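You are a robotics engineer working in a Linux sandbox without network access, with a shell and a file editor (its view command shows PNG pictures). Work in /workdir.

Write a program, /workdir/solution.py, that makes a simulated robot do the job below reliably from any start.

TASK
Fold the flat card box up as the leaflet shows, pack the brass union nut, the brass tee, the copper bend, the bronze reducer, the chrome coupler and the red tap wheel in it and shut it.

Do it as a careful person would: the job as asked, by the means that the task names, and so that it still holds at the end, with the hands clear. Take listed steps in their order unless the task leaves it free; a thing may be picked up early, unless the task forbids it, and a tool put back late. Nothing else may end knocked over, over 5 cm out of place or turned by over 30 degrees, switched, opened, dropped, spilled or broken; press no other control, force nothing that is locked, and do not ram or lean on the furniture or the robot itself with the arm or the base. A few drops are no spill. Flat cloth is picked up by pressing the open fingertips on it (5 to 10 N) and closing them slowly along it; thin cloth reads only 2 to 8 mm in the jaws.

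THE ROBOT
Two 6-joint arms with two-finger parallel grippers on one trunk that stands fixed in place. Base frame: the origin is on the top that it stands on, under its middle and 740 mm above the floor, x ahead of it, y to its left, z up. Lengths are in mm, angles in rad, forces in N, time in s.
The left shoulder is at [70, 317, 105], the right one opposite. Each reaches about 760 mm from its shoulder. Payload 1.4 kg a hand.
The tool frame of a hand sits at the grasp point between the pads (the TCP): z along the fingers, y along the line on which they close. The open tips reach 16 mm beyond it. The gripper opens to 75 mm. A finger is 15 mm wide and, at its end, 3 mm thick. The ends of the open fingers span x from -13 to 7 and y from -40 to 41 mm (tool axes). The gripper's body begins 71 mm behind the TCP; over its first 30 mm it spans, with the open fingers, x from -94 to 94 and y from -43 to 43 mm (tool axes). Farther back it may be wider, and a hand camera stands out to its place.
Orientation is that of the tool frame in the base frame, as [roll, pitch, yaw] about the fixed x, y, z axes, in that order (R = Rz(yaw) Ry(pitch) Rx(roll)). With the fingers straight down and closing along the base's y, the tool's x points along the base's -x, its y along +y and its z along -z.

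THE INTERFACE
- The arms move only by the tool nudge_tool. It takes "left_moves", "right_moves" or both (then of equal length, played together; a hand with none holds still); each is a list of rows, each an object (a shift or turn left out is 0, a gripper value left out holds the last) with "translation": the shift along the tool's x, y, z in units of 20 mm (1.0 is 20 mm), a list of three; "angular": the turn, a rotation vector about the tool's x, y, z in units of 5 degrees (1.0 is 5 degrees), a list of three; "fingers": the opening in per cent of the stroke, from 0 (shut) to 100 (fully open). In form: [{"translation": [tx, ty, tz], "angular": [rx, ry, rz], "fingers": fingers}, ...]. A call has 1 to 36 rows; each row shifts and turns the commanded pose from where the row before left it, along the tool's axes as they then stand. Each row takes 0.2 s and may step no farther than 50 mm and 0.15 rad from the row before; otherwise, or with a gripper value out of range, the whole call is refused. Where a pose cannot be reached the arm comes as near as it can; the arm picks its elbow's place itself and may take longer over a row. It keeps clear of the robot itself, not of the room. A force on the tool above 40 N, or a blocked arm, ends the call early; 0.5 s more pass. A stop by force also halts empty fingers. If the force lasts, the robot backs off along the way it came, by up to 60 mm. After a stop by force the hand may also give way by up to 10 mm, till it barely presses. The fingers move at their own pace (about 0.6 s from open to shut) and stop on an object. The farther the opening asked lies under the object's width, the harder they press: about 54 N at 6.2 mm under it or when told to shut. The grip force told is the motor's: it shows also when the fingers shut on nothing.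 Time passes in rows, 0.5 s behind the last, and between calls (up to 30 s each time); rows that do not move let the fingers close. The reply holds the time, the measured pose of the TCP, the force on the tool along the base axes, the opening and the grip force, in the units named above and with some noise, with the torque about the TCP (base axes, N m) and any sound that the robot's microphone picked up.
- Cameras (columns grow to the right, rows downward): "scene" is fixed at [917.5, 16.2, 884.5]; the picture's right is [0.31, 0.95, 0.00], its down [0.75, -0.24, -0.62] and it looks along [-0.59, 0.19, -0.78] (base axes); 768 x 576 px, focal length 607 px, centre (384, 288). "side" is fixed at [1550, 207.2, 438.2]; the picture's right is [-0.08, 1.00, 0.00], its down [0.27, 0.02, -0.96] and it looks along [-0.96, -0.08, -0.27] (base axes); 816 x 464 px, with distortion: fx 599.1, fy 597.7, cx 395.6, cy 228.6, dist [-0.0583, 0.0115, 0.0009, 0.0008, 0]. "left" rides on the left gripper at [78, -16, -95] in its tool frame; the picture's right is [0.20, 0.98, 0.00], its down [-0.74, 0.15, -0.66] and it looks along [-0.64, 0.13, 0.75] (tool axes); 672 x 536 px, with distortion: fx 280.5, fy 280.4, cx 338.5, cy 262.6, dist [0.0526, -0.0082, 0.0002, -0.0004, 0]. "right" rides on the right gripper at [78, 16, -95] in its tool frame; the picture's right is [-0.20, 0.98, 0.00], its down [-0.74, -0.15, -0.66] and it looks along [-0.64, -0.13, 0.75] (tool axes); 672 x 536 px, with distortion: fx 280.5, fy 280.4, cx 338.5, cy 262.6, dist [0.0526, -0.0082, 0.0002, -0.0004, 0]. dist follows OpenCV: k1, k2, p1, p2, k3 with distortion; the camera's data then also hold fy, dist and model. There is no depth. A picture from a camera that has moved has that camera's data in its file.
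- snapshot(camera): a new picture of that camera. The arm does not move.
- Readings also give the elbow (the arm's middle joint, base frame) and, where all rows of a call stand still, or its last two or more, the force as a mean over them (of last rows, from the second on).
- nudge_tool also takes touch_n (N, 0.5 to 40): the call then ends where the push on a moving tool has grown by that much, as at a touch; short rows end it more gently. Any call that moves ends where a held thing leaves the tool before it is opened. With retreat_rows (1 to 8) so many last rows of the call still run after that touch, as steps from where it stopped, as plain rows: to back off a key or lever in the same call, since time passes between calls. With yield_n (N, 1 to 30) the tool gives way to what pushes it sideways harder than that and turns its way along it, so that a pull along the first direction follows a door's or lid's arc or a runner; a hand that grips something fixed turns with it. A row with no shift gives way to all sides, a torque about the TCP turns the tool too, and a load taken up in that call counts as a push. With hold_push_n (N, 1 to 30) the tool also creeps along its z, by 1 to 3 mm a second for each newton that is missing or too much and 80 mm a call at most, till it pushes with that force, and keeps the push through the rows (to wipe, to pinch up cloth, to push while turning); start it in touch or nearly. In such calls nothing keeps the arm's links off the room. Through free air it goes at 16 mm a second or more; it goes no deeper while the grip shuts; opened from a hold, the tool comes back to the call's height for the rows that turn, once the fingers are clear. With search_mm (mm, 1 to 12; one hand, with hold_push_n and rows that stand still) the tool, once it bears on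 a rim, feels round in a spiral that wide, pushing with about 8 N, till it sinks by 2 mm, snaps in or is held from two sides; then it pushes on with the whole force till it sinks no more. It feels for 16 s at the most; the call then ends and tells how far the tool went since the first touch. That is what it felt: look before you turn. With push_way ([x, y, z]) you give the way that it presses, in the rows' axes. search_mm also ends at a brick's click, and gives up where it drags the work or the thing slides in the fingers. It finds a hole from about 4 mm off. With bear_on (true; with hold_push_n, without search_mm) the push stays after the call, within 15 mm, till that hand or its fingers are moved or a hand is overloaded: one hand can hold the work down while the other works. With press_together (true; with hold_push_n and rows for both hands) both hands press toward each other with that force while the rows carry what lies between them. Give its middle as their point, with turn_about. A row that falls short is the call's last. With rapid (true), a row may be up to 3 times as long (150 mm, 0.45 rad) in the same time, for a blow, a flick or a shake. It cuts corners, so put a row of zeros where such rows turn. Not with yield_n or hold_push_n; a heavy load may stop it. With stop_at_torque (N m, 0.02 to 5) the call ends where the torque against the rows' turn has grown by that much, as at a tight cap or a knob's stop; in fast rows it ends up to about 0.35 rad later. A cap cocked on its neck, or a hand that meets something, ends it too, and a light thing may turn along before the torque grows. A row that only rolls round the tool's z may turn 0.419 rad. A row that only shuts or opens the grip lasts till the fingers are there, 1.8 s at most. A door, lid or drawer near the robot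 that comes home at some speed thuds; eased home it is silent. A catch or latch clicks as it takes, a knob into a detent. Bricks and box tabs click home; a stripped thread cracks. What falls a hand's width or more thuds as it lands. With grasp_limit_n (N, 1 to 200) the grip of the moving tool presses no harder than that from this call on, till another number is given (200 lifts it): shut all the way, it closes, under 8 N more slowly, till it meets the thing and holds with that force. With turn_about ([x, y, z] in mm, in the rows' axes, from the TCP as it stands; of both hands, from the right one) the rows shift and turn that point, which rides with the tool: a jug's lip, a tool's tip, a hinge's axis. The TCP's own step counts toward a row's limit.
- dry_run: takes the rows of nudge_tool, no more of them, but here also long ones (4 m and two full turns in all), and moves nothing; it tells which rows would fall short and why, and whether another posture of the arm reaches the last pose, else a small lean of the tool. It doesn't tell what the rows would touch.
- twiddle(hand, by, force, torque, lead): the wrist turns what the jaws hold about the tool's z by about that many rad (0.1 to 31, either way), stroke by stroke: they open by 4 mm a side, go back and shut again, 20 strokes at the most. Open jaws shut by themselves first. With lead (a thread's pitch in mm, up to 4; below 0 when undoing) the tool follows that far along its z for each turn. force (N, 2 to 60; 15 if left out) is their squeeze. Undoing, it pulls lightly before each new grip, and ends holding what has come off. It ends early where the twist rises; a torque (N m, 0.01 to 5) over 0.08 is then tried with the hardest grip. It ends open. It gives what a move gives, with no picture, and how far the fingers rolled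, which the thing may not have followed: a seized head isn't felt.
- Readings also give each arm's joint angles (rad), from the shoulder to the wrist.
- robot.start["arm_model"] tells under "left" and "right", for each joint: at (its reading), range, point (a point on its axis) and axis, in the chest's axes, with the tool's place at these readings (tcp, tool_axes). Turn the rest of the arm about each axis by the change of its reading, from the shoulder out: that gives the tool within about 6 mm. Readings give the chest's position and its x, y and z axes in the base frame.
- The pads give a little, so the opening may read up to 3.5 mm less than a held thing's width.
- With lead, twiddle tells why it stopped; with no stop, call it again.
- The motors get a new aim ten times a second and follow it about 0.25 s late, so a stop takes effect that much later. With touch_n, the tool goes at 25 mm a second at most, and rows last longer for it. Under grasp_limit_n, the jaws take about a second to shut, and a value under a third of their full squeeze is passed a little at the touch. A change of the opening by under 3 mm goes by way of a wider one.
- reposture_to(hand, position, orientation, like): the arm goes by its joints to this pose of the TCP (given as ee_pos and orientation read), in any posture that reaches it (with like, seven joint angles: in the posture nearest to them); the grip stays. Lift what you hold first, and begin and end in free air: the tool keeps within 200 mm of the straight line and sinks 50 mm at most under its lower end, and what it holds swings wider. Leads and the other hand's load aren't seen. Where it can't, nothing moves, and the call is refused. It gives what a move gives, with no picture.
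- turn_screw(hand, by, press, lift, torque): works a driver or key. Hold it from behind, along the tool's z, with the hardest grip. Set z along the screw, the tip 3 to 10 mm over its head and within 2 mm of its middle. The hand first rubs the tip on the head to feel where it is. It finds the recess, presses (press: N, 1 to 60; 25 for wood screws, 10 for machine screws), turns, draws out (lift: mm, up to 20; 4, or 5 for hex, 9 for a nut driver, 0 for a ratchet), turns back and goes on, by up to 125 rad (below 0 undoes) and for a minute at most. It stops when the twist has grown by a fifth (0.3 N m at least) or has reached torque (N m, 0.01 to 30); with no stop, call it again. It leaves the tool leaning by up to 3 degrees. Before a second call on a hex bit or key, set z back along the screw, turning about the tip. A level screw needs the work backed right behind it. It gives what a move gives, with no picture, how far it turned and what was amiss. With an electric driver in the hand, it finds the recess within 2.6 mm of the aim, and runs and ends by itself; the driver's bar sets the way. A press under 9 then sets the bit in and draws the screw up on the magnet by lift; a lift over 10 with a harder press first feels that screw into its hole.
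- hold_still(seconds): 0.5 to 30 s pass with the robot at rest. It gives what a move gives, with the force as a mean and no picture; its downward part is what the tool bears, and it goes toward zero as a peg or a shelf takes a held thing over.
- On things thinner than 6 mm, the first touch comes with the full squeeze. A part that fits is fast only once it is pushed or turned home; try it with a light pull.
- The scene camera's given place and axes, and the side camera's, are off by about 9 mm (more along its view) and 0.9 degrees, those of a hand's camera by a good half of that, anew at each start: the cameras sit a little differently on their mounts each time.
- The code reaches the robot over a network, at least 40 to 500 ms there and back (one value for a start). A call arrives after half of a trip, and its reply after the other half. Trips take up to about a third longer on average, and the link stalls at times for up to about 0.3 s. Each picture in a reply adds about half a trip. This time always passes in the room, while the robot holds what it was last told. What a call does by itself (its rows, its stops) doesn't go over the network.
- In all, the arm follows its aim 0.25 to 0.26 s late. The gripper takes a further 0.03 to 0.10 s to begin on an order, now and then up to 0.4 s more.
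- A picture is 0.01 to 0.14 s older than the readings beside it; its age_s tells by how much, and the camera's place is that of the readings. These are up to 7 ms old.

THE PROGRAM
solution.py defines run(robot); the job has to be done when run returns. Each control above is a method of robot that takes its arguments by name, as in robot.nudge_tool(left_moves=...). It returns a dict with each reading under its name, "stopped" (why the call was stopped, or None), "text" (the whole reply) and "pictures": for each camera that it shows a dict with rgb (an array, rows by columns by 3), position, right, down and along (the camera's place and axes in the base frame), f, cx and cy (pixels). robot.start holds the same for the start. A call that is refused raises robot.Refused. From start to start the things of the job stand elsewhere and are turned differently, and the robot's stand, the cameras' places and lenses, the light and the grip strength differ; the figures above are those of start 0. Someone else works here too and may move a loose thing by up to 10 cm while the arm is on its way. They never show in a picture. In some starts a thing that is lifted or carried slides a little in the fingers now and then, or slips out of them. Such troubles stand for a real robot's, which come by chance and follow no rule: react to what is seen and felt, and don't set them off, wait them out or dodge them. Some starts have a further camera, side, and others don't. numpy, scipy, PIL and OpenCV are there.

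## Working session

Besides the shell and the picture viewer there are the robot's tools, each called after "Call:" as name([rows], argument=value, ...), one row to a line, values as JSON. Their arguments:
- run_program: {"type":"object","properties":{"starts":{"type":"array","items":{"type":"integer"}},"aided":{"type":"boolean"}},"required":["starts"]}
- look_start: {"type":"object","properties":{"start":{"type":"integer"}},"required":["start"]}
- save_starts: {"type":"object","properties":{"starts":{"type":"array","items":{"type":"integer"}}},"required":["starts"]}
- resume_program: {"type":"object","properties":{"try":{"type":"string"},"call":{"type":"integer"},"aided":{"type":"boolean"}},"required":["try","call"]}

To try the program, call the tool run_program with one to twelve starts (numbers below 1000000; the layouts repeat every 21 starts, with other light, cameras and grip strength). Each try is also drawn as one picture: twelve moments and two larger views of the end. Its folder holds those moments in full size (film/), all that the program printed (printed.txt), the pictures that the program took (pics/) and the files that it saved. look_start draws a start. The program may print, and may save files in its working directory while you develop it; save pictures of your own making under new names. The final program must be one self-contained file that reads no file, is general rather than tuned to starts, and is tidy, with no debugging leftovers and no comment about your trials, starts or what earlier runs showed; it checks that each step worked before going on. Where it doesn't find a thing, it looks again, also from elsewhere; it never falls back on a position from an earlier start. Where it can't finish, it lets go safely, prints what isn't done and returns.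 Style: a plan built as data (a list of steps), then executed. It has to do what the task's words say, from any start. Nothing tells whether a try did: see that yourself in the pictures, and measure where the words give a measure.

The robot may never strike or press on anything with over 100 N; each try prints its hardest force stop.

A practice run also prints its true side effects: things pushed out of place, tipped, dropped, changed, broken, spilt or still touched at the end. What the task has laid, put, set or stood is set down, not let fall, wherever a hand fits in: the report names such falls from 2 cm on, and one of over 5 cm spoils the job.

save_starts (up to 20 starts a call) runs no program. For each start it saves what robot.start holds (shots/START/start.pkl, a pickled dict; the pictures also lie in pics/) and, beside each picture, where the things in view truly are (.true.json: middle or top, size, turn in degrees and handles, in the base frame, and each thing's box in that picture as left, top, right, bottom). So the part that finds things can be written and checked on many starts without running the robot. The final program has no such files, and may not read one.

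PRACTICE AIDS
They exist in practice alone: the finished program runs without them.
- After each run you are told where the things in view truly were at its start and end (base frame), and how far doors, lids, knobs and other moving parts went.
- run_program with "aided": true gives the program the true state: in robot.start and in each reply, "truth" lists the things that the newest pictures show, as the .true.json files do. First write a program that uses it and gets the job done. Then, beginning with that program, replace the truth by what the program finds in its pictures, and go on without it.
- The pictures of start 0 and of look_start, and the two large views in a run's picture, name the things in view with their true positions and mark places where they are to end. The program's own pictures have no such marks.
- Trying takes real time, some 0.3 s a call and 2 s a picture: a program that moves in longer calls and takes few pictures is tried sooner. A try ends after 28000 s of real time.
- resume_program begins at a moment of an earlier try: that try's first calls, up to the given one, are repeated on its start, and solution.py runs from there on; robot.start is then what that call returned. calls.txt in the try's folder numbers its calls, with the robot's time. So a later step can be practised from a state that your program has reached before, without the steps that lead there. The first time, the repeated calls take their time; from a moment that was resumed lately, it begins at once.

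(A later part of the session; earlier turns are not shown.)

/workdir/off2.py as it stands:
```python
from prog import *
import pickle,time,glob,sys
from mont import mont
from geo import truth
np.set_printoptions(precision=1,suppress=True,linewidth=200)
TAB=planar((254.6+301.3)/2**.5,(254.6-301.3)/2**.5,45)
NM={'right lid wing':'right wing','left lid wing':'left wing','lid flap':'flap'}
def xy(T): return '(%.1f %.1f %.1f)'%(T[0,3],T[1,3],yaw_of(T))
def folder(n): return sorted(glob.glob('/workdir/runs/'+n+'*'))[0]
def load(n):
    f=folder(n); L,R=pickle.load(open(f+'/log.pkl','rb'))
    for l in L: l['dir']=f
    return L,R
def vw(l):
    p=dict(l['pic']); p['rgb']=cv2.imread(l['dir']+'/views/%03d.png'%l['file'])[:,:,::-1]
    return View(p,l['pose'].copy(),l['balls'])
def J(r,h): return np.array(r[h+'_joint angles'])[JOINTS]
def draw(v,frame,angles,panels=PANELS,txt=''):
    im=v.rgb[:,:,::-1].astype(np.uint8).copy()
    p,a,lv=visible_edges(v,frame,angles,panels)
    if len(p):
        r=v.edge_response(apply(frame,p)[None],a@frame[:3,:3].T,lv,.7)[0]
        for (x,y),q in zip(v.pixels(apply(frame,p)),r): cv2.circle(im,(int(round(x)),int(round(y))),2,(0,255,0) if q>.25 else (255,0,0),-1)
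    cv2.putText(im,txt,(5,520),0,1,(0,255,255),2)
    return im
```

```bash
cd /workdir && cat src/i_lid.py src/l_shut.py src/y_plan.py; cat dev.py res_at.py build.py
```

```text
# ---------------------------------------------------------------- creasing the lid

# Places of the box in the table frame, where the arms have room for the work and the tray is not in the way.
SQUARE = planar(-60, 56, 0)
FOR_LEFT_WING = planar(-55, 45, -42)
FOR_SHUTTING = planar(-68, 118, -45)


def pinch_box(rig):
    """Take the locked front wall in the right hand."""
    if rig.pinching:
        return
    let_go_of_card(rig)
    for _ in range(3):
        above = rig.box @ shift(z=58) @ PINCH
        rig.travel("right", shift(z=58) @ PINCH, 36)
        if not locate(rig, [look_from(rig, "right corner"), rig.view("right")]):
            search_from_afar(rig)
        elif strides(above, rig.box @ shift(z=58) @ PINCH, 25, 0.2) < 1:
            break
    rig.move(step=15, right=[shift(z=55) @ PINCH, PINCH])
    rig.grip("right", 4)
    if not 6.5 < rig.width("right") < 12:
        raise Failed("the front wall is not between the jaws")
    rig.holder, rig.pinching = "right", True
    locate(rig, [])


def place_box(rig, place):
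    """Slide the box by its front wall to a place in the table frame."""
    pinch_box(rig)
    for _ in range(3):
        move = inv(rig.box) @ rig.table @ place
        if strides(np.eye(4), move, 10, 0.07) < 1:
            return
        swept = np.vstack([apply(rig.box @ blend(np.eye(4), move, t), card_points(rig.angles)) for t in (0.3, 0.6, 1)])
        if gap(rig.balls("left"), np.pad(swept, [(0, 0), (0, 1)])) < 25:
            park(rig, "left", 62)
        before, goal = rig.at("right"), move @ grasp_on_box(rig)
        rig.move(step=14, angle=0.08, right=[(goal, -UP), (goal, -5 * UP)])
        moved = rig.at("right") @ inv(before)
        rig.box = rig.box @ planar(*moved[:2, 3], yaw_of(moved))
        locate(rig, [rig.view(hand) for hand in HANDS])
    raise Failed("the box does not slide to its place")


def grasp_on_box(rig):
    """The pose of the pinching hand, wherever along the wall it has come to be."""
    return pose([rig.at("right")[0, 3], *PINCH[1:3, 3]], PINCH[:3, :3])


def edgewise(point, way, flip):
    """The pose in which the jaws pinch the flat blank at that point, the fingers pointing toward way."""
    return pose([*point, CARD / 2], pointing(compass(way), flip * compass(way - 90)))


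def lift_lid(rig, edge, top):
    """Tip the box so that a finger gets under that point of the lid's edge, then swing the lid up by it."""
    opening = 70

    def lid(angle):
        return panel_poses({"back wall": angle})["lid"]

    def tipped(angle):
        return about([0, -70.7, 0], turn("x", angle))

    R = (lid(55) @ edgewise(edge, -110, 1))[:3, :3]

    def stage(angle, force=0, tip=0):
        T = tipped(tip) @ lid(angle)
        inward = R[:, 2] if angle < 55 else -T[:3, 1]
        return pose(apply(T, [*edge, 0]) + 27 * inward + lid(55)[:3, 2] * opening / 2, R), force * T[:3, 2]

    place_box(rig, SQUARE)
    start, grasp, bracing = stage(0, tip=15)[0], grasp_on_box(rig), np.array([0, 2.5, -5])
    rig.travel("left", shift(0, 30, 40) @ start @ shift(z=-30), opening)
    rig.move(step=10, angle=0.06, right=tipped(15) @ grasp)
    rig.move(step=15, left=[shift(0, 30, 20) @ start @ shift(z=-30), shift(0, 8, -6) @ start])
    rig.move(step=8, angle=0.06, right=[(tipped(7.5) @ grasp, bracing), (grasp, bracing)],
             left=[stage(14, 2, 7.5), stage(28, 2.3)])
    rig.move(step=15, left=[stage(angle, 2.3) for angle in (40, 55, 70, top - 10, top)])
    rig.wait(1.5)
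    rig.move(step=20, left=[stage(top - 14, 1), stage(56), stage(0.38 * top), stage(0.38 * top)[0] @ shift(z=-55)],
             right=[(grasp, bracing), (grasp, -5 * UP)])


def roll_tab(rig, name, grasp, lead, lowered, top, rest):
    """Pinch a wing or the flap of the raised lid and roll it over; the lid is led down to make room."""
    raised = rig.angles["back wall"]

    def stage(angle, wall=None):
        wall = np.interp(angle, [lead, 100], [raised, lowered]) if wall is None else wall
        return panel_poses({"back wall": wall, name: angle})[name] @ grasp

    first = max(lead, rig.angles.get(name, 0))
    rig.travel("left", stage(first, raised) @ shift(z=-48), 62)
    rig.move(step=15, left=stage(first, raised))
    rig.grip("left", 0)
    if rig.width("left") < 0.8:
        raise Failed(f"the {name} is not between the jaws")
    rig.move(angle=0.11, left=[stage(angle) for angle in np.linspace(first, top, 10)])
    rig.wait(2.5)
    rig.move(angle=0.14, left=[stage(angle) for angle in np.linspace(top, rest, 5)])
    rig.grip("left", 26)
    rig.move(left=stage(rest) @ shift(z=-52))


def crease_wing(rig, side):
    s = SIGN[side]
    place_box(rig, SQUARE if s > 0 else FOR_LEFT_WING)
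    roll_tab(rig, side + " wing", edgewise((108 * s, 205), -90 - 40 * s, s), 10 if s > 0 else 18, 32, 140, 80)


def crease_flap(rig):
    place_box(rig, SQUARE)
    roll_tab(rig, "flap", edgewise((32, 257), -121, 1), 17, 12, 110, 60)


def press_wing(rig, side):
    """Stand one finger on the lid and draw the wing nearly flat with the other, so that it stays upright."""
    way = 90 - 90 * SIGN[side]

    def astride(opening, height=4.2, force=0):
        inner_tip = np.array([42 * SIGN[side], 185, height])
        return pose(inner_tip + rays(way, 20)[0] * opening / 2, leaning(-90, way, 20)), -force * UP

    place_box(rig, SQUARE)
    rig.travel("left", astride(75, 105)[0], 75)
    rig.move(step=15, left=[astride(75, 15), astride(75), astride(75, force=15)])
    rig.move(step=3.5, grip={"left": (75, 17)}, left=astride(17, force=17))
    rig.wait(1.5)
    rig.move(step=5, grip={"left": (17, 65)}, left=astride(65, force=10))
    rig.move(left=[astride(65), astride(65, 105)])
# ---------------------------------------------------------------- shutting the box

def shut_lid(rig):
    """The left hand swings the lid over and presses it; the right steadies the front and tucks the flap in."""
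    opening = 19
    R_left, R_right = leaning(0, -90, 30), leaning(0, 90, 45)
    lower_jaw, upper_jaw = rays(-90, 30)[0], rays(90, 45)[0]

    def lid(angle):
        return panel_poses({"back wall": min(angle, 90), "lid": max(angle - 90, 0)})["lid"]

    def hooking(angle):
        R = leaning(0, -90, np.interp(angle, [0, 25], [52, 45]))
        tip = apply(lid(angle), [0, 243, 0]) + np.interp(angle, [0, 25], [0, 20]) * R[:, 2] + [0, 3, 0]
        return pose(tip, R), np.array([0, -0.5, 0.3])

    def pushing(angle, forward=0, force=None):
        T = lid(angle)
        contact = apply(T, [0, 212, 0]) if angle > 55 else apply(T, [0, 243, 0]) + 20 * R_left[:, 2] - 5 * lower_jaw
        force = force or np.interp(angle, [25, 90, 100], [0.5, 2, 2.8])
        return pose(contact - np.interp(angle, [140, 170], [3.5, -3.5]) * lower_jaw, R_left), force * T[:3, 2] - [0, forward, 0]

    def tucking(angle, flap, force=0):
        T = panel_poses({"back wall": 90, "lid": angle - 90, "flap": flap})["flap"]
        return pose(apply(T, [0, 270, 0]) - (opening / 2 + 3) * upper_jaw, R_right), force * T[:3, 2]

    place_box(rig, FOR_SHUTTING)
    let_go_of_card(rig)
    steadying = pose([0, -70.7, 40] + 13 * upper_jaw, R_right)
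    first = max(rig.angles["back wall"] - 8, 1)
    behind = shift(y=35) @ hooking(first)[0]
    rig.travel("left", shift(z=70) @ behind, 0)
    locate(rig, [rig.view(hand) for hand in HANDS])
    rig.move(left=behind)
    rig.travel("right", shift(0, -35, 8) @ steadying, 26)
    rig.move(step=10, right=steadying)
    rig.move(step=12, left=[hooking(a) for a in (first, 8, 16, 25, 35) if a >= first] + [pushing(a) for a in (45, 55, 70, 80, 90)])
    rig.move(step=12, left=[pushing(a) for a in (100, 110, 120, 130, 135, 142)], right=(steadying, np.array([0, 1.5, 0])))
    over = tucking(142, 58)[0]
    rig.move(step=20, grip={"right": opening}, right=[shift(0, -42, 20) @ steadying, shift(0, -35, 12) @ over, shift(z=12) @ over])
    rig.move(step=6, left=[pushing(142), pushing(145, 1), pushing(149, 2)],
             right=[over, tucking(145, 75, 2.5), tucking(149, 92, 4.5)])
    rig.move(step=5, left=[pushing(154, 2.5), pushing(159, 2.5), pushing(162, 2.5, 3.5)],
             right=[tucking(154, 102, 5.5), tucking(159, 106, 6), tucking(162, 106, 6)])
    rig.move(step=3, left=pushing(171, 2.5, 5))
    rig.move(step=10, left=pushing(172, 1, 5), right=[steadying, shift(0, -30, 25) @ steadying])
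    rig.move(step=3, left=pushing(180, 2, 9))
    rig.wait(4)
    rig.lift_off("left", 90)
# ---------------------------------------------------------------- the plan

Step = namedtuple("Step", "text action check")


def doing(function, *arguments):
    return lambda rig: function(rig, *arguments)


def showing(places, creases):
    return doing(creases_stand, places, creases)


def side_steps(side):
    places = [side + " flank", side + " corner", "scene"]
    return [Step(f"raise the {side} side", doing(raise_side, side), showing(places, {side + " side": (68, 79, 110)}))]


def ear_steps(side):
    places = [side + " flank", side + " corner", "scene"]
    return [
        Step(f"fold in the {side} back ear", doing(fold_ear, side, 1),
             showing(places, {side + " side": (50, 68, 110), side + " back ear": (86, 98, 130)})),
        Step(f"fold in the {side} front ear", doing(fold_ear, side, -1),
             showing(places, {side + " side": (50, 68, 110), side + " front ear": (60, 80, 110)})),
        Step(f"set the {side} side upright", doing(straighten_side, side), showing(places, {side + " side": (70, 80, 110)})),
    ]


FRONT = ["left corner", "left flank", "scene"]
LID = ["left", "by the lid", "scene"]
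PLAN = [
    Step("find the box", find_blank, lambda rig: True),
    Step("slide it to the table's edge", bring_to_edge, at_edge),
    Step("measure the arms against it", measure_arms, lambda rig: True),
    *side_steps("left"), *side_steps("right"), *ear_steps("right"), *ear_steps("left"),
    Step("raise the front wall", raise_front, showing(FRONT, {"front wall": (33, 48, 75)})),
    Step("fold the wall's top over", crease_wall_top, showing(FRONT, {"front wall": (20, 42, 75), "wall top": (38, 52, 90)})),
    Step("fold the inner wall down", fold_inner_wall, inner_wall_down),
    Step("press its tabs into the slots", seat_tabs, front_locked),
    Step("raise the back wall and the lid", doing(lift_lid, (112, 229), 94), showing(LID, {"back wall": (24, 38, 70)})),
    Step("fold in the right wing", doing(crease_wing, "right"), showing(LID, {"back wall": (18, 36, 70), "right wing": (60, 78, 130)})),
    Step("fold in the left wing", doing(crease_wing, "left"), showing(LID, {"back wall": (18, 34, 70), "left wing": (60, 78, 130)})),
    Step("fold in the flap", crease_flap, showing(LID, {"back wall": (0, 25, 70), "flap": (44, 58, 85)})),
    Step("set the right wing upright", doing(press_wing, "right"), showing(LID, {"back wall": (0, 8, 70), "right wing": (86, 93, 130)})),
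    Step("set the left wing upright", doing(press_wing, "left"), showing(LID, {"back wall": (0, 5, 70), "left wing": (86, 93, 130)})),
    Step("raise the lid again", doing(lift_lid, (70, 243), 82), showing(LID, {"back wall": (18, 30, 50)})),
    Step("shut the lid", shut_lid, showing(LID, {"back wall": (80, 89, 100), "lid": (84, 91, 105)})),
]
"development harness: logs views with truth, marks for resume"
import sys,pickle,time,os,traceback
sys.path.insert(0,'/workdir')
import prog
from prog import *
np.set_printoptions(precision=1,suppress=True,linewidth=200)
NM={'right lid wing':'right wing','left lid wing':'left wing','lid flap':'flap'}
TAB=planar((254.6+301.3)/2**.5,(254.6-301.3)/2**.5,45)
def xy(T): return '(%.1f %.1f %.1f)'%(T[0,3],T[1,3],yaw_of(T))
def ab(n): return 'lid' if n=='lid' else ''.join(w[0] for w in n.split())
class Spy:
    def __init__(s,robot): s.robot=robot; s.start=robot.start; s.Refused=robot.Refused; s.calls=0; s.truth={}; s.known={}; s.t0=time.time()
    def __getattr__(s,n):
        def f(**k):
            r=getattr(s.robot,n)(**k); s.calls+=1; s.last=r
            if n=='snapshot': s.truth={t['name']:t for t in r.get('truth') or []}; s.known.update(s.truth)
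            short=[l for l in r['text'].split('\n') if not l.startswith(('left_','right_','chest','clock')) and 'joints allow' not in l and 'so far' not in l] if n!='snapshot' else []
            if short: print('  !!',s.calls,' / '.join(short)[:260])
            return r
        return f
LOG=[]; V=dict(verbose=True)
def truth_line(rig):
    T=rig.robot.truth; b=T.get('flat card box'); o=''
    if b: o='true '+xy(inv(TAB)@planar(*b['centre'][:2],b['yaw']))+(' tilt %d'%b['tilt'] if b.get('tilt') else '')
    return o+' '+' '.join('%s=%.0f'%(ab(NM.get(n[14:],n[14:])),t['now']) for n,t in T.items() if abs(t.get('now',0))>1.5)
_view=Rig.view
def view(rig,c):
    v=_view(rig,c); p=dict(rig.robot.last['pictures'][c]); p['rgb']=None
    LOG.append(dict(cam=c,pic=p,file=len(LOG),pose=v.pose.copy(),balls=v.balls,box=rig.box.copy(),angles=dict(rig.angles),truth=rig.robot.truth,known=dict(rig.robot.known),r={k:x for k,x in rig.reply.items() if k not in('pictures','truth')},call=rig.robot.calls,step=V.get('step')))
    os.makedirs('views',exist_ok=True); cv2.imwrite('views/%03d.png'%(len(LOG)-1),v.rgb[:,:,::-1].astype(np.uint8))
    if V['verbose']: print('   view',len(LOG)-1,c[0],truth_line(rig)[:V.get('cut',26)])
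    return v
Rig.view=view
_play=Rig.play; RES=[]
def play(rig,paths,widths,*a):
    try: _play(rig,paths,widths,*a)
    finally:
        for h in paths:
            a=rig.arms[h]; RES.append(dict(h=h,call=rig.robot.calls,step=V.get('step'),err=np.degrees(rig.joints(h)-a.goal),drag=a.drag.copy(),push=a.push@rig.box[:3,:3],q=a.goal,at=rig.at(h),aim=rig.aim(h),F=np.array(rig.reply[h+'_contact_force'])@rig.box[:3,:3],w=rig.width(h),t=rig.reply['clock']))
Rig.play=play
def wrap_print(name,fmt):
    f=getattr(prog,name)
    def g(*a,**k):
        t=time.process_time(); r=f(*a,**k)
        if sys._getframe(1).f_code.co_name not in ('search_box','<listcomp>','<genexpr>') or name!='find_box':
            if V['verbose']: print('    ',name,fmt(r,a),'%.1fs'%(time.process_time()-t))
        return r
    setattr(prog,name,g)
def tb(T): return xy(inv(V['rig'].table if V['rig'].table is not None else TAB)@T)
wrap_print('find_box',lambda r,a:tb(r[0])+' q%.2f'%r[1])
wrap_print('search_box',lambda r,a:tb(r[0])+' q%.2f'%r[1])
wrap_print('find_angle',lambda r,a:'%s %.0f q%.2f'%(a[3],*r))
wrap_print('find_table',lambda r,a:xy(inv(TAB)@r))
wrap_print('fit_arms',lambda r,a:' '.join(map(tb,r[1]))+' misses '+str(np.array(r[2])))
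MARKS={}
def mark(rig,i):
    d={k:v for k,v in rig.__dict__.items() if k not in('robot','reply','sightings')}
    MARKS[i]=pickle.dumps((d,rig.robot.calls,rig.robot.known)); save()
def save():
    pickle.dump(MARKS,open('marks.pkl','wb')); pickle.dump((LOG,RES),open('log.pkl','wb'))
def setup(robot,resume=None):
    spy=Spy(robot); rig=Rig.__new__(Rig) if resume else Rig(spy); V['rig']=rig; rig.robot,rig.reply=spy,robot.start
    if resume:
        rig.__dict__.update({k:v for k,v in Rig(type('S',(),dict(start=pickle.load(open('/workdir/shots/0/start.pkl','rb'))))).__dict__.items() if k not in('robot','reply')})
        d,spy.calls,spy.known=pickle.loads(pickle.load(open('/workdir/runs/%s/marks.pkl'%resume[0],'rb'))[resume[1]]); rig.__dict__.update(d)
    return rig
_cs=prog.creases_stand
def creases_stand(rig,places,creases):
    rig.robot.known={}; ok=_cs(rig,places,creases)
    def tr():
        K={NM.get(n[14:],n[14:]):t['now'] for n,t in rig.robot.known.items() if 'now' in t}
        return {n:K.get(n) for n in creases}
    t=tr(); print('  CHECK',ok,' '.join('%s %.0f/%s'%(ab(n),rig.angles[n],t[n]) for n in creases))
    if not ok and V.get('lenient') and all(t[n] is not None and c[0]-3<=t[n]<=c[2] for n,c in creases.items()):
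        rig.angles.update({n:c[1] if t[n] is None else t[n] for n,c in creases.items()}); return True
    return ok
prog.creases_stand=creases_stand
exec(open('/workdir/src/y_plan.py').read(),prog.__dict__); PLAN=prog.PLAN
def steps(rig,first=0,last=99,plan=None):
    V['lenient']=True
    try:
        for i,st in list(enumerate(plan or PLAN))[first:last]:
            V['step']=i; mark(rig,i); print('STEP',i,st.text,'call',rig.robot.calls,'t %.0f real %.0f'%(rig.reply['clock'],time.time()-rig.robot.t0))
            st.action(rig)
            if not st.check(rig): print('FAILED'); break
        mark(rig,i+1); print('END',i+1,'call',rig.robot.calls,'t %.0f real %.0f'%(rig.reply['clock'],time.time()-rig.robot.t0))
    except Exception: traceback.print_exc(file=sys.stdout,limit=-3); save()
def peek(rig,tag='',cams=('right','scene')):
    K={}
    for c in cams:
        rig.robot.snapshot(camera=c); K.update({NM.get(n[14:],n[14:]):t['now'] for n,t in rig.robot.truth.items() if 'now' in t})
        if all(n in K for n in ('front wall','wall top','inner wall')): break
    b=rig.robot.known.get('flat card box'); o=''
    if all(n in K for n in ('front wall','wall top','inner wall')):
        o='tab %s'%apply(panel_poses(K)['inner wall'],[50,-165.4,1.5])[1:]
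    print('  PEEK',tag,rig.robot.calls,'R',rig.at('right')[:3,3],'w%.1f g%.0f'%(rig.width('right'),rig.reply['right_grasp_force']),o,' '.join('%s=%.1f'%(ab(n),a) for n,a in K.items() if abs(a)>1.5),'box',b and xy(inv(TAB)@planar(*b['centre'][:2],b['yaw'])),b and b.get('tilt'),rig.sounds)
"writes solution.py resuming from RUN at step MARK; prints the call"
import sys,pickle,glob,os
from prog import *
run=os.path.basename(sorted(glob.glob('/workdir/runs/'+sys.argv[1]+'*'))[0]); m=int(sys.argv[2]); last=sys.argv[3] if len(sys.argv)>3 else 99
print(run,'call',pickle.loads(pickle.load(open(f'/workdir/runs/{run}/marks.pkl','rb'))[m])[1])
open('solution.py','w').write(f'''import sys; sys.path.insert(0,'/workdir')
from dev import *
def run(robot):
    rig=setup(robot,({run!r},{m}))
    steps(rig,{m},{last})
''')
import glob
src='\n\n\n'.join(open(f).read().strip() for f in sorted(glob.glob('/workdir/src/[a-y]_*.py')))+'\n'
open('/workdir/prog.py','w').write(src)
```

```bash
cd /workdir && cat src/f_blank.py src/h_walls.py
```

```text
# ---------------------------------------------------------------- finding and placing the blank

# Ways to look at the blank: height of the tips; heading and way of leaning, from the arm's own bearing; lean.
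FIRST_LOOKS = [(140, 0, 0, 15), (110, 5, -60, 20), (50, 10, 0, 5), (110, 40, 40, 22)]
CLOSER_LOOKS = [(120, 0, 0, 15), (80, 0, 65, 30), (80, 0, -65, 30), (80, 0, 0, 35), (80, -65, 0, 12), (80, 65, 0, 12)]
AT_EDGE = planar(-55, 29, 0)
PARKING = {"left": (20, 330), "right": (-25, 330)}


def looking_at(target, R, height):
    """The pose of a hand, turned by R, in which its camera shows the target clear of the fingers."""
    eye, ray = R @ [78, 0, -111], R @ [-sin(24), 0, cos(24)]
    return pose(target - eye - ray * (target[2] - height - eye[2]) / ray[2], R)


def bearing_from(rig, hand, point):
    """The compass direction, in the box frame, in which an arm reaches for that point."""
    return bearing(point - apply(inv(rig.box), rig.arms[hand].foot))


def park(rig, hand, width=75):
    way, radius = PARKING[hand]
    place = rig.arms[hand].foot + radius * compass(way) + 170 * UP
    rig.travel(hand, inv(rig.box) @ pose(place, upright(way, 15)), width)


def search_from_afar(rig):
    """Find the box anywhere in the scene camera's picture."""
    view = rig.view("scene")
    between = (rig.arms["left"].foot + rig.arms["right"].foot) / 2 + [180, 60, 0]
    frame, quality = search_box(view, between, rig.angles)
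    if quality < 0.15:
        raise Failed("the box is not to be seen")
    rig.box = frame
    return view


def take_sightings(rig, looks):
    """Look at the flat blank with both hands, and correct the arms' models and the box frame by it."""
    seen, target = [], np.array([0, 10, 0])
    for hand in HANDS:
        way = bearing_from(rig, hand, target)
        for height, heading, toward, lean in looks:
            goal = looking_at(target, leaning(way + heading, way + toward, lean), height)
            if rig.crowding(hand, [rig.arms[hand].solve(rig.box @ goal)[0]], 75) > 100:
                continue
            rig.travel(hand, goal, 75)
            rig.wait(0.5)
            view = rig.view(hand)
            seen.append(Sighting(hand, rig.joints(hand), view, find_camera(view, rig.box), len(rig.placements)))
        park(rig, hand)
    if any(sum(s.hand == hand and s.camera is not None for s in seen) < 2 for hand in HANDS):
        raise Failed("the hands' cameras do not show the blank")
    errors, frames, misses = fit_arms(rig.arms, rig.sightings + seen, rig.placements + [rig.box])
    if max(misses) > 3.5:
        raise Failed("the looks at the blank disagree")
    for hand in HANDS:
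        rig.arms[hand].errors = errors[hand]
    rig.sightings, rig.placements, rig.box = rig.sightings + seen, frames, frames[-1]
    views = []
    for s in rig.sightings:
        if s.placement == 0 and s.camera is not None:
            s.view.pose = frames[0] @ s.camera
            views.append(s.view)
    rig.table = find_table(views, frames[0][:3, 3], rig.arms["left"].foot)


def find_blank(rig):
    for hand in HANDS:
        start = rig.aim(hand)
        rig.move(**{hand: shift(z=max(185 - start[2, 3], 0)) @ start})
    search_from_afar(rig)
    for hand in HANDS:
        park(rig, hand)
    view = search_from_afar(rig)
    camera = find_camera(view, rig.box)
    take_sightings(rig, FIRST_LOOKS)
    if camera is not None:
        rig.scene = rig.box @ camera


def slide(rig, goal):
    """Press two shut hands on the card and draw it toward a frame, as far as the table bears them."""
    move = inv(rig.box) @ goal

    def spot(hand, place, share=0):
        point = apply(blend(np.eye(4), move, share), [*place, CARD])
        return pose(point, upright(bearing_from(rig, hand, point), 4))

    def borne(hand, place):
        """The largest share of the move that leaves a hand over the table; the card lags behind the hands."""
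        return max((share for share in np.arange(0.05, 1.3, 0.05)
                    if (inv(rig.table) @ rig.box @ spot(hand, place, share))[1, 3] > 15), default=0)

    def merit(place):
        arm = rig.arms["right"]
        room = rig.robot_gap("right", arm.balls(arm.solve(rig.box @ spot("right", place))[0], 0))
        return min(room, 14) + 10 * borne("right", place)

    flat = not rig.angles
    places = {"left": (118, 50) if flat else (70, 200)}
    rig.travel("left", shift(z=35) @ spot("left", places["left"]), 0)
    places["right"] = max([(-118, 50), (-118, 15), (-118, -20), (-115, -55)], key=merit) if flat else (-30, 10)
    rig.travel("right", shift(z=35) @ spot("right", places["right"]), 0)
    share = min(borne(*item) for item in places.items())
    starts, ends = ({hand: spot(hand, places[hand], t) for hand in HANDS} for t in (0, share))
    press = -4 * UP
    pulls = {hand: press + 1.8 * unit((ends[hand] - starts[hand])[:3, 3]) for hand in HANDS}
    rig.move(step=15, **{h: [shift(z=3) @ starts[h], (starts[h], press)] for h in HANDS})
    rig.move(step=12, **{h: [(starts[h], pulls[h]), (ends[h], pulls[h])] for h in HANDS})
    rig.move(step=15, **{h: [ends[h], shift(z=85) @ ends[h]] for h in HANDS})
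    rig.box = rig.box @ blend(np.eye(4), move, 0.7 * share)


def at_edge(rig, slack=1.0):
    miss = inv(rig.table @ AT_EDGE) @ rig.box
    return abs(miss[0, 3]) < 12 * slack and abs(miss[1, 3]) < 5 * slack and abs(yaw_of(miss)) < 2.5 * slack


def bring_to_edge(rig):
    """Slide the blank till its front hangs over the table's edge, where fingers get under it."""
    for _ in range(7):
        if at_edge(rig):
            return
        slide(rig, rig.table @ AT_EDGE)
        rig.box, quality = find_box([rig.view(hand) for hand in HANDS], rig.box, rig.angles, 56, 12)
        if quality < 0.25:
            for hand in HANDS:
                park(rig, hand)
            search_from_afar(rig)
    raise Failed("the blank does not come to the table's edge")


def measure_arms(rig):
    for hand in HANDS:
        park(rig, hand)
    take_sightings(rig, CLOSER_LOOKS)
# ---------------------------------------------------------------- folding the walls

SIGN = {"left": -1, "right": 1}
FRONT_HINGE = np.array([0, -69.2, CARD / 2])


def rays(way, angle):
    """For a panel that lay flat toward way and is raised by angle: the way out along it, and its inner normal."""
    return cos(angle) * compass(way) + sin(angle) * UP, cos(angle) * UP - sin(angle) * compass(way)


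def let_go_of_card(rig):
    if rig.pinching:
        rig.move(grip={"right": 32}, right=pose([*rig.at("right")[:2, 3], PINCH[2, 3]], PINCH[:3, :3]))
    if rig.holder:
        rig.lift_off(rig.holder, 70)
    rig.holder, rig.pinching = None, False


def hold_down(rig, hand, place, R, force):
    """Press shut fingers on the card at the table's edge, so that the other hand can work on it."""
    spot = pose([*place, CARD], R)
    if rig.holder == hand:
        way = [rig.aim(hand), shift(z=12) @ rig.aim(hand), shift(z=12) @ spot]
    else:
        if rig.holder:
            other = rig.holder
            let_go_of_card(rig)
            rig.travel(other, LOOKOUTS[OTHER[other] + " flank"][1], 0)
        rig.travel(hand, shift(z=65) @ spot, 0)
        if not locate(rig, [rig.view(h) for h in HANDS]) or not at_edge(rig, 2.5):
            bring_to_edge(rig)
            rig.travel(hand, shift(z=65) @ spot, 0)
        way = [shift(z=3) @ spot]
    rig.move(**{hand: way + [(spot, -force * UP)]})
    rig.holder = hand


def raise_side(rig, side):
    """Get a finger under the overhanging end of a side and fold it well past upright, since it springs back."""
    s, hand, way, opening = SIGN[side], OTHER[side], 90 - 90 * SIGN[side], 38

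    def stage(angle):
        slant = np.clip(angle, 45, 85)
        (out, normal), (shaft, across) = rays(way, angle), rays(way, slant)
        tip = np.array([s * 96.5, np.interp(angle, [20, 90], [-58, -45]), CARD / 2])
        tip += 45 * out - 22 * shaft if angle <= 45 else np.interp(angle, [45, 90, 135], [23, 27, 32]) * out
        tip -= np.interp(angle, [90, 135], [1.5, 3]) * normal
        push = normal * np.interp(angle, [0, 5, 10, 20, 45, 80, 95, 135], [0, 2, 3.5, 4, 4, 5, 6.5, 7.5])
        push -= out * np.interp(angle, [0, 5, 10, 20, 30, 45, 90, 135], [0, 3, 5, 4, 2.5, 0, 0, -3])
        R = leaning(-90, way + 180, 90 - slant) @ turn("y", -22 if s > 0 else -5)
        return pose(tip + across * opening / 2, R), push

    hold_down(rig, side, (-15 * s, 10), leaning(-80, 0, 33) if s > 0 else leaning(-90, -140, 33), 24)
    first = max(rig.angles.get(side + " side", 0) - 15, 0)
    start = stage(first)[0]
    entry = start @ shift(z=-45) if first else shift(x=30 * s) @ start
    rig.travel(hand, shift(20 * s, -5, 55) @ entry, opening)
    rig.move(step=15, **{hand: [entry, start]})
    rig.move(step=7, **{hand: [start] + [stage(a) for a in (3, 5, 8, *range(10, 46, 5)) if a > first]})
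    rig.follow(hand, [stage(a) for a in (45, 65, 85, 105, 120, 132, 141, 141) if a > first], 10, 4)
    rig.wait(1.5)
    rig.move(step=12, **{hand: [stage(a)[0] for a in (115, 95, 80)] + [stage(80)[0] @ shift(z=-45)]})


def fold_ear(rig, side, end):
    """Sweep an ear of a raised side inward with shut fingers; end is -1 at the front and 1 at the back."""
    s, hand = SIGN[side], OTHER[side]

    def stage(angle, height=None):
        R, radius, stand_off, low = leaning(90 * end, 0, np.interp(angle, [30, 90], [27, 8])), 35, 7, 16
        force = np.interp(angle, [-20, 0, 20, 90, 150, 170], [0, 2, 1.5, 1, 1.5, 2.5])
        if s > 0:
            pitch = np.interp(angle, [90, 160], [38, 15]) if end > 0 else 20
            R = leaning(-90, 180, np.interp(angle, [40, 110], [30, 0])) @ turn("y", -pitch)
            radius = 37 if end > 0 else np.interp(angle, [40, 110], [44, 38])
            stand_off = np.interp(angle, [40, 90, 130], [7, 10 if end > 0 else 13, 8.5])
            low = 16 if end > 0 else np.interp(angle, [40, 90], [16, 22])
        out, normal = np.array([[-sin(angle), cos(angle), 0], [-cos(angle), -sin(angle), 0]]) * [s, end, 1]
        hinge = np.array([s * np.interp(angle, [0, 90, 150], [96, 99, 102]), 65.8 * end, height or low])
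        return pose(hinge + radius * out - stand_off * normal, R), force * normal

    if rig.holder != side or rig.aim(side)[1, 3] > 12 or abs(rig.aim(side)[0, 3] + 15) < 8:
        hold_down(rig, side, *(((-45, 0), leaning(-80, 0, 30)) if s > 0 else ((10, 10), leaning(-90, -140, 30))), 19)
    first = max(rig.angles.get(f"{side} {'back' if end > 0 else 'front'} ear", 0) - 40, -40)
    rig.travel(hand, stage(first, 75)[0], 0)
    rig.move(step=25, **{hand: stage(first)[0]})
    last = 160 + 20 * end
    rig.follow(hand, [stage(a) for a in (*range(-20, last + 1, 20), last) if a > first], 10, 3)
    rig.wait(1)
    back = [stage(135), stage(110), stage(100, 70)] if end > 0 else [stage(105), stage(95, 70)]
    rig.move(step=15, **{hand: [T for T, _ in back]})


def straighten_side(rig, side):
    """Push a side back up that has leant outward while its ears were folded."""
    s, hand = SIGN[side], OTHER[side]
    R = leaning(-90, 180, 6) @ turn("y", -20) if s > 0 else leaning(-90, 0, 8)
    rig.travel(hand, pose([135 * s, 0, 70], R), 0)
    rig.move(step=20, **{hand: [pose([x * s, 0, z], R) for x, z in ((135, 25), (105, 25), (135, 70))]})


def raise_front(rig):
    """Get shut fingers under the overhanging front panels and swing them up about the floor's crease."""
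    def stage(angle):
        (out, normal), (shaft, across) = rays(-90, angle), rays(-90, np.interp(angle, [40, 90], [40, 80]))
        tip = FRONT_HINGE + [-10, 0, 0] + (93 * out - 22 * shaft if angle <= 40 else 71 * out) - 1.5 * normal - 4 * across
        push = normal * np.interp(angle, [0, 5, 15, 25, 90], [0, 2, 3.5, 2.5, 3.5])
        push -= out * np.interp(angle, [0, 5, 15, 30, 40], [0, 2, 3, 1, 0])
        return pose(tip, pointing([np.interp(angle, [40, 90], [0.55, 0.15]), 0, 0] - shaft, across)), push

    hold_down(rig, "left", (5, 22), leaning(-150, -90, 38), 24)
    start = stage(0)[0]
    rig.travel("right", pose([-170, -120, 110], leaning(-60, 30, 20)), 0)
    rig.travel("right", shift(0, -45, 40) @ start, 0)
    rig.move(step=18, right=[shift(y=-40) @ start, start])
    rig.move(step=9, right=[stage(a) for a in (3, 5, 8, *range(10, 40, 5), *range(40, 91, 10))])
    rig.wait(1)
    rig.move(step=20, right=[stage(70)[0], shift(0, -45, 10) @ stage(45)[0]])


def hold_back_wall(rig):
    if rig.holder != "left" or rig.aim("left")[1, 3] < 80:
        hold_down(rig, "left", (0, 95), leaning(-125, -90, 35), 20)


def crease_wall_top(rig):
    """Slip the jaws over the raised panels down to the wall's top crease, and roll them to break it."""
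    def stage(wall, slant, force=0, back=None):
        (out, normal), (shaft, across) = rays(-90, wall), rays(-90, slant)
        tip = FRONT_HINGE + [-30, 0, 0] + 43 * out + (1.5 * normal - 3 * across if back is None else back * shaft)
        return pose(tip, leaning(0, 90, 90 - slant) @ turn("y", -np.interp(slant, [45, 100], [25, 0]))), -force * normal

    hold_back_wall(rig)
    wall = rig.angles["front wall"]
    slant = wall + rig.angles.get("wall top", 0)
    rig.travel("right", shift(z=-12) @ stage(wall, slant, back=80)[0], 50)
    rig.move(step=15, right=[stage(wall, slant, back=70), stage(wall, slant, back=0)])
    rig.grip("right", 6)
    for stages in ([(45, 65, 4), (35, 85, 6)], [(28, 110, 6), (26, 130, 6)]):
        rig.move(step=6, angle=0.06, right=[stage(*s) for s in stages])
        rig.wait(1.5)
    rig.move(step=10, right=[stage(35, 115, 2), stage(45, 105)])
    rig.move(step=15, grip={"right": 42}, right=stage(45, 105, back=60))


def astride_front(opening, height, force=0, lean=0):
    """The outer finger lies against the upright front wall with its tip at that height, the other is inside."""
    R = leaning(0, 90, lean)
    return pose([-10, -70.7, height] + R[:, 1] * opening / 2, R), np.array([0, 1.0, -force])


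def fold_inner_wall(rig):
    """Roll the inner wall over the ears with one finger, press it down and pinch it to the front wall."""
    opening, R = 44, leaning(0, 90, 15)

    def stage(slant, wall, force):
        out, normal = rays(-90, slant)
        tip = FRONT_HINGE + [-10, 0, 0] + 45.1 * rays(-90, wall)[0] + 41.7 * out - 1.5 * normal
        return pose(tip - R[:, 1] * (opening / 2 + 3), R), force * normal

    hold_back_wall(rig)
    way = [stage(*s) for s in ((95, 42, 0), (115, 58, 1.4), (138, 70, 2.2), (156, 78, 3), (170, 84, 5))]
    rig.travel("right", shift(0, -25, 50) @ way[0][0], opening)
    rig.move(right=shift(y=-25) @ way[0][0])
    rig.move(step=6, right=way + [astride_front(opening, 35, 11, 12)])
    for force in (18, 21, 24, 26):
        # The wall drags the ears inward, where they prop it up; they spring back when it is eased.
        rig.move(step=3, grip={"right": opening}, right=astride_front(opening, 41, 2, 18))
        rig.wait(1)
        rig.move(step=6, right=astride_front(opening, 35, 10, 15))
        rig.move(step=3, grip={"right": 8}, squeeze=14, right=astride_front(opening - 6, 31, force, 15))
        rig.wait(1.5)
        if rig.at("right")[2, 3] < 25:
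            break
    else:
        raise Failed("the inner wall does not give way")
    rig.move(step=5, right=astride_front(26, 8, 10, 15))
    for _ in range(3):
        opening = rig.width("right") + 6
        rig.move(angle=0.08, grip={"right": opening}, squeeze=FULL_SQUEEZE, right=astride_front(opening - 2, 6, 5))
        rig.move(step=4, grip={"right": 8}, right=astride_front(16, 5, 8, 5))
        rig.wait(1)
        if rig.width("right") < 13:
            break


def inner_wall_down(rig):
    if rig.at("right")[2, 3] > 18 or not 7 < rig.width("right") < 13:
        return False
    rig.angles.update({"front wall": 89, "wall top": 80, "inner wall": 98, "left side": 88, "right side": 88,
                       "left front ear": 90, "right front ear": 90})
    return True


def seat_tabs(rig):
    """Drag the pinched inner wall down till its tabs catch in the slots, then press them home from above."""
    hold_back_wall(rig)
    if rig.at("right")[2, 3] > 30:
        rig.travel("right", astride_front(10, 68)[0], 34)
    for _ in range(2):
        if not tabs_clicked(rig):
            rig.grip("right", 18)
            rig.move(step=10, right=astride_front(11, 22))
            rig.grip("right", 8)
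            rig.move(right=astride_front(10, 17, 26))
            rig.wait(1.5)
            rig.move(grip={"right": 9.5}, right=astride_front(10, 12, 12))
            rig.move(right=astride_front(10, 9))
    rig.grip("right", 30)
    rig.move(step=20, right=astride_front(11, 68))
    on_top = pose([-10, -61.5, 48], upright(-90, 5))
    rig.move(angle=0.14, right=shift(z=20) @ on_top)
    rig.move(step=6, right=[shift(z=3) @ on_top, (on_top, -20 * UP)])
    rig.wait(0.5)
    rig.move(right=[on_top, shift(z=20) @ on_top])


def tabs_clicked(rig):
    return rig.sounds.count("click") >= 2


def front_locked(rig):
    return creases_stand(rig, ["left corner", "left flank", "scene"], {"front wall": (80, 89, 100)}) and tabs_clicked(rig)
```

```bash
cd /workdir && cat showt.py a1.py ed.py; tail -40 runs/064_start12/printed.txt; sed -n 175,225p ex.py
```

```text
from off2 import *
def table_of(l):
    M=pickle.load(open(l['dir']+'/marks.pkl','rb')); return pickle.loads(M[max(M)])[0]['table']
def tr(l):
    K=l['known']; b=K['flat card box']; A=dict(l['angles'])
    A.update({NM.get(n[14:],n[14:]):t['now'] for n,t in K.items() if 'now' in t})
    return table_of(l)@inv(TAB)@planar(*b['centre'][:2],b['yaw']),A
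if __name__=='__main__':
    L,R=load(sys.argv[1]); ims=[]; print(xy(inv(TAB)@table_of(L[0])))
    for k in sys.argv[3:]:
        l=L[int(k)]; B,A=tr(l)
        ims.append(draw(vw(l),B,A,txt=k))
    mont(ims,int(sys.argv[2][1]),'v/a.png',int(sys.argv[2][2:]))
from showt import *
import os
for run in sorted(os.listdir('runs'))[44:]:
    if not os.path.exists(f'runs/{run}/log.pkl'): continue
    L,R=load(run[:3])
    for k,l in enumerate(L):
        if l['step'] and l['step']>=14: print(run[:3],k,l['step'],l['cam'],{n[14:]:(t.get('now')) for n,t in l['truth'].items() if 'box ' in n and any(w in n for w in('lid','back wall'))})
def sub(f,*pairs):
    s=open('/workdir/src/'+f).read()
    for a,b in zip(pairs[::2],pairs[1::2]):
        assert s.count(a)==1,(f,a,s.count(a)); s=s.replace(a,b)
    open('/workdir/src/'+f,'w').write(s)
def between(f,a,b,new):
    s=open('/workdir/src/'+f).read(); i=s.index(a); j=s.index(b,i) if b else len(s)
    open('/workdir/src/'+f,'w').write(s[:i]+new+s[j:])
STEP 13 fold the inner wall down call 243 t 447 real 0
STEP 14 press its tabs into the slots call 260 t 485 real 61
  !! 264 heard: click, click
   view 0 r true (-51.7 23.4 -1.0) lbe
     find_box (-49.7 25.1 -0.7) q0.37 0.1s
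     find_angle front wall 90 q0.35 0.2s
  CHECK True fw 90/None
STEP 15 raise the back wall and the lid call 275 t 515 real 114
   view 1 l true (-51.7 22.0 -1.0) wt=
   view 2 r true (-51.7 22.0 -1.0) wt=
     find_box (-46.7 24.6 0.6) q0.25 0.1s
     find_box (-47.9 25.0 0.1) q0.25 0.3s
     find_box (-46.7 24.6 0.6) q0.00 0.0s
     find_box (-46.7 24.6 0.6) q0.00 0.0s
   view 3 l true (-66.5 52.4 -0.0) iw=
   view 4 r true (-66.5 52.4 -0.0) iw=
     find_box (-65.6 53.2 0.4) q0.29 0.1s
     find_box (-62.9 53.9 1.0) q0.29 0.6s
   view 5 l true (-65.8 53.1 -1.0) iw=
     find_box (-66.9 54.7 -2.6) q0.27 0.0s
     find_box (-65.1 9.6 1.5) q0.27 0.2s
     find_angle back wall 52 q0.30 0.2s
  CHECK True bw 52/None
STEP 16 fold in the right wing call 293 t 550 real 187
Traceback (most recent call last):
  File "<string>", line 7, in <lambda>
  File "/workdir/prog.py", line 1328, in crease_wing
    roll_tab(rig, side + " wing", edgewise((108 * s, 205), -90 - 40 * s, s), 10 if s > 0 else 18, 32, 140, 80)
    ~~~~~~~~^^^^^^^^^^^^^^^^^^^^^^^^^^^^^^^^^^^^^^^^^^^^^^^^^^^^^^^^^^^^^^^^^^^^^^^^^^^^^^^^^^^^^^^^^^^^^^^^^^
  File "/workdir/prog.py", line 1317, in roll_tab
    raise Failed(f"the {name} is not between the jaws")
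prog.Failed: the right wing is not between the jaws
    g.go(left=[P(a) for a in np.linspace(lead,90,6)],turn=.12)
    g.go(left=[P(a) for a in (105,120,135,top)],turn=.12); g.wait(2.5); g.dj('left'); g.snap('left')
    g.go(left=[P(a) for a in (140,120,105)]+[P(82,low+3)],turn=.14); g.grip(left=24)
    g.go(left=P(82,low+3)@mk([0,0,-50])); g.snap('left'); g.mark(k)
def flap(g,bw=34,low=12,top=110):
    G=grasp((45,257),-90+22,1); P=lambda a,b=None:poses({'bw':np.interp(a,[15,110],[bw,low]) if b is None else b,'lf':a})['lf']@G
    g.joint(left=P(15)@mk([0,0,-55]),grip=dict(left=60)); g.snap('left')
    g.go(left=P(15),step=15); g.grip(left=0); g.dj('left'); g.snap('left')
    g.go(left=[P(a) for a in np.linspace(15,top,8)[1:]],turn=.1); g.wait(2); g.dj('left'); g.snap('left')
    g.go(left=[P(a) for a in (90,75,60)],turn=.14); g.grip(left=30)
    g.go(left=P(60)@mk([0,0,-55])); g.snap('left'); g.mark('lf')

ITEMS=[('red tap wheel',[(a,38,0,0) for a in range(0,180,15)],(0,36)),
('bronze reducer',[(a,29,0,0) for a in (30,90,150)],(-52,36)),
('brass union nut',[(a,31,0,0) for a in (30,90,150)],(52,36)),
('brass tee',[(90,31,0,0),(0,44,0,0)],(0,-17)),
('chrome coupler',[(90,23,0,0),(0,38,0,0)],(-52,-17)),
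('copper bend',[(0,36,0,-2),(90,36,-2,0)],(52,-17))]
def pickpose(arm,c,yaw,opts):
    az=np.degrees(np.arctan2(c[1]-300,c[0]-60)); best=None
    for a,w,x,y in opts:
        head=az+(yaw+a-az)%180-90; head=az+((yaw+a+90)-az+90)%180-90
        if abs(head-az)>70: continue
        for pitch in range(15,41,5):
            R=hand(head,pitch); p=np.array([*c[:2],0])+rot('z',yaw)@[x,y,0]+[0,0,13]; G=mk(p,R)@mk([4,0,6]); G[2,3]=6.5
            ok=True
            for dz in (0,45):
                q,e=arm.ik(mk([0,0,dz])@G); ok&=e<1 and arm.tilt==0
            if ok:
                cost=pitch+abs(head-az)*.15+w*.5
                if best is None or cost<best[0]: best=(cost,G,w,pitch,head-az,(x,y))
                break
    return best
def park(g):
    g.grip(right=30); g.go(right=[mk([0,0,55])@HOLD,mk([-190,-170,110],hand(20,10))])
def pack(g,T):
    Bi=inv(g.B); RP=hand(-90,15)
    for name,opts,slot in ITEMS:
        t=T[name]; _,G,w,pitch,dh,off=pickpose(g.arm['left'],t['centre'],t['yaw'],opts); G=Bi@G; print(name,w,pitch,round(dh))
        g.go(left=[mk([150,10,75],hand(-60,20)),mk([0,0,60])@G],grip=dict(left=w+14),step=40,turn=.12); g.snap('left',0)
        g.go(left=[mk([0,0,22])@G,G],step=12); g.grip(left=0); g.dj('left'); print('   w',g.r['left_gripper_width'])
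        g.go(left=mk([0,0,42])@G,step=15); g.snap('left',0)
        S=mk([slot[0],slot[1]-3,5],RP)
        g.go(left=[mk([150,10,58],hand(-60,20)),mk([0,0,57])@S],step=35,turn=.12)
        g.go(left=[mk([0,0,15])@S,(S,[0,0,-1])],step=12); g.dj('left'); g.grip(left=w+7); g.go(left=mk([0,0,65])@S,step=20); g.snap('left',0)
    g.mark('pk')

def shut(g,X=0):
    RL=lean(0,-90,30); j=np.array([0,-np.cos(D(30)),np.sin(D(30))]); f=RL[:,2]
    RR=lean(0,90,45); k=np.array([0,.707,.707]); w=19
    def L(A,r=98,F=None,Fy=0):
```

```bash
cd /workdir && cat off2.py show.py | head -60; python3 a1.py 2>&1 | tail -50
```

```text
from prog import *
import pickle,time,glob,sys
from mont import mont
from geo import truth
np.set_printoptions(precision=1,suppress=True,linewidth=200)
TAB=planar((254.6+301.3)/2**.5,(254.6-301.3)/2**.5,45)
NM={'right lid wing':'right wing','left lid wing':'left wing','lid flap':'flap'}
def xy(T): return '(%.1f %.1f %.1f)'%(T[0,3],T[1,3],yaw_of(T))
def folder(n): return sorted(glob.glob('/workdir/runs/'+n+'*'))[0]
def load(n):
    f=folder(n); L,R=pickle.load(open(f+'/log.pkl','rb'))
    for l in L: l['dir']=f
    return L,R
def vw(l):
    p=dict(l['pic']); p['rgb']=cv2.imread(l['dir']+'/views/%03d.png'%l['file'])[:,:,::-1]
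    return View(p,l['pose'].copy(),l['balls'])
def J(r,h): return np.array(r[h+'_joint angles'])[JOINTS]
def draw(v,frame,angles,panels=PANELS,txt=''):
    im=v.rgb[:,:,::-1].astype(np.uint8).copy()
    p,a,lv=visible_edges(v,frame,angles,panels)
    if len(p):
        r=v.edge_response(apply(frame,p)[None],a@frame[:3,:3].T,lv,.7)[0]
        for (x,y),q in zip(v.pixels(apply(frame,p)),r): cv2.circle(im,(int(round(x)),int(round(y))),2,(0,255,0) if q>.25 else (255,0,0),-1)
    cv2.putText(im,txt,(5,520),0,1,(0,255,255),2)
    return im
from off2 import *
L,R=load(sys.argv[1]); ims=[]
for k in sys.argv[3:]:
    l=L[int(k)]; nxt=L[min(int(k)+1,len(L)-1)]
    ims.append(draw(vw(l),l['box'],l['angles'],txt=k) if sys.argv[2][0]=='d' else cv2.putText(vw(l).rgb[:,:,::-1].astype(np.uint8).copy(),k,(5,520),0,1,(0,255,255),2))
mont(ims,int(sys.argv[2][1]),'v/a.png',int(sys.argv[2][2:]))
049 11 14 left {'right lid wing': 0.7}
049 12 14 right {'right lid wing': 0.7}
049 13 14 left {}
049 14 14 right {}
049 15 14 left {'right lid wing': 1.5}
049 16 15 left {'right lid wing': 1.5}
049 17 15 right {'right lid wing': 1.5}
049 18 15 left {'right lid wing': 78.2}
049 19 16 left {'lid flap': 0.1}
049 20 16 right {'lid flap': 0.1}
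049 21 16 left {'left lid wing': 79.7}
049 22 17 left {'lid flap': 0.1, 'lid': -0.8}
049 23 17 right {'lid flap': 0.1, 'lid': -0.8}
051 3 14 left {'right lid wing': 0.3}
051 4 14 right {'right lid wing': 0.3}
051 5 14 left {}
051 6 14 right {}
051 7 14 left {'right lid wing': 1.5, 'lid flap': 0.0}
051 8 15 left {'right lid wing': 79.3, 'lid flap': 0.0}
051 9 16 left {'lid flap': 0.0, 'left lid wing': 0.2}
051 10 16 right {'lid flap': 0.0, 'left lid wing': 0.2}
051 11 16 left {'left lid wing': 80.4, 'lid flap': 0.0}
051 12 17 left {'lid flap': 0.0, 'right lid wing': 79.2}
051 13 17 right {'lid flap': 0.0, 'right lid wing': 79.2}
051 14 17 left {'lid flap': 53.7, 'right lid wing': 79.0}
051 15 18 left {'right lid wing': 95.5, 'lid flap': 53.5}
051 16 19 left {'left lid wing': 95.7, 'lid flap': 53.5}
051 17 20 left {'lid flap': 53.3, 'right lid wing': 95.5}
051 18 21 left {'lid flap': 59.2, 'lid': 16.4}
051 19 21 right {'lid flap': 59.2, 'lid': 16.4}
051 20 21 left {'lid flap': 59.1, 'lid': 16.5}
051 21 21 right {'lid flap': 59.1, 'lid': 16.5}
051 22 21 left {'lid flap': 59.1, 'lid': 16.5}
051 23 21 right {'lid flap': 59.1, 'lid': 16.5}
051 24 21 left {'lid flap': 28.0, 'lid': 60.8, 'left lid wing': 95.4}
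051 25 21 left {'lid flap': 28.0}
051 26 21 scene {'lid flap': 28.0}
053 6 14 left {}
053 7 14 right {}
061 0 14 right {'back wall': -0.0, 'lid': 0.4, 'right lid wing': 0.2, 'left lid wing': 0.1}
064 0 14 right {'back wall': -0.1, 'lid': 1.2, 'left lid wing': 0.1, 'right lid wing': 0.0}
064 1 15 left {}
064 2 15 right {}
064 3 15 left {}
064 4 15 right {}
064 5 15 left {'right lid wing': 1.5, 'lid flap': 0.0}
```

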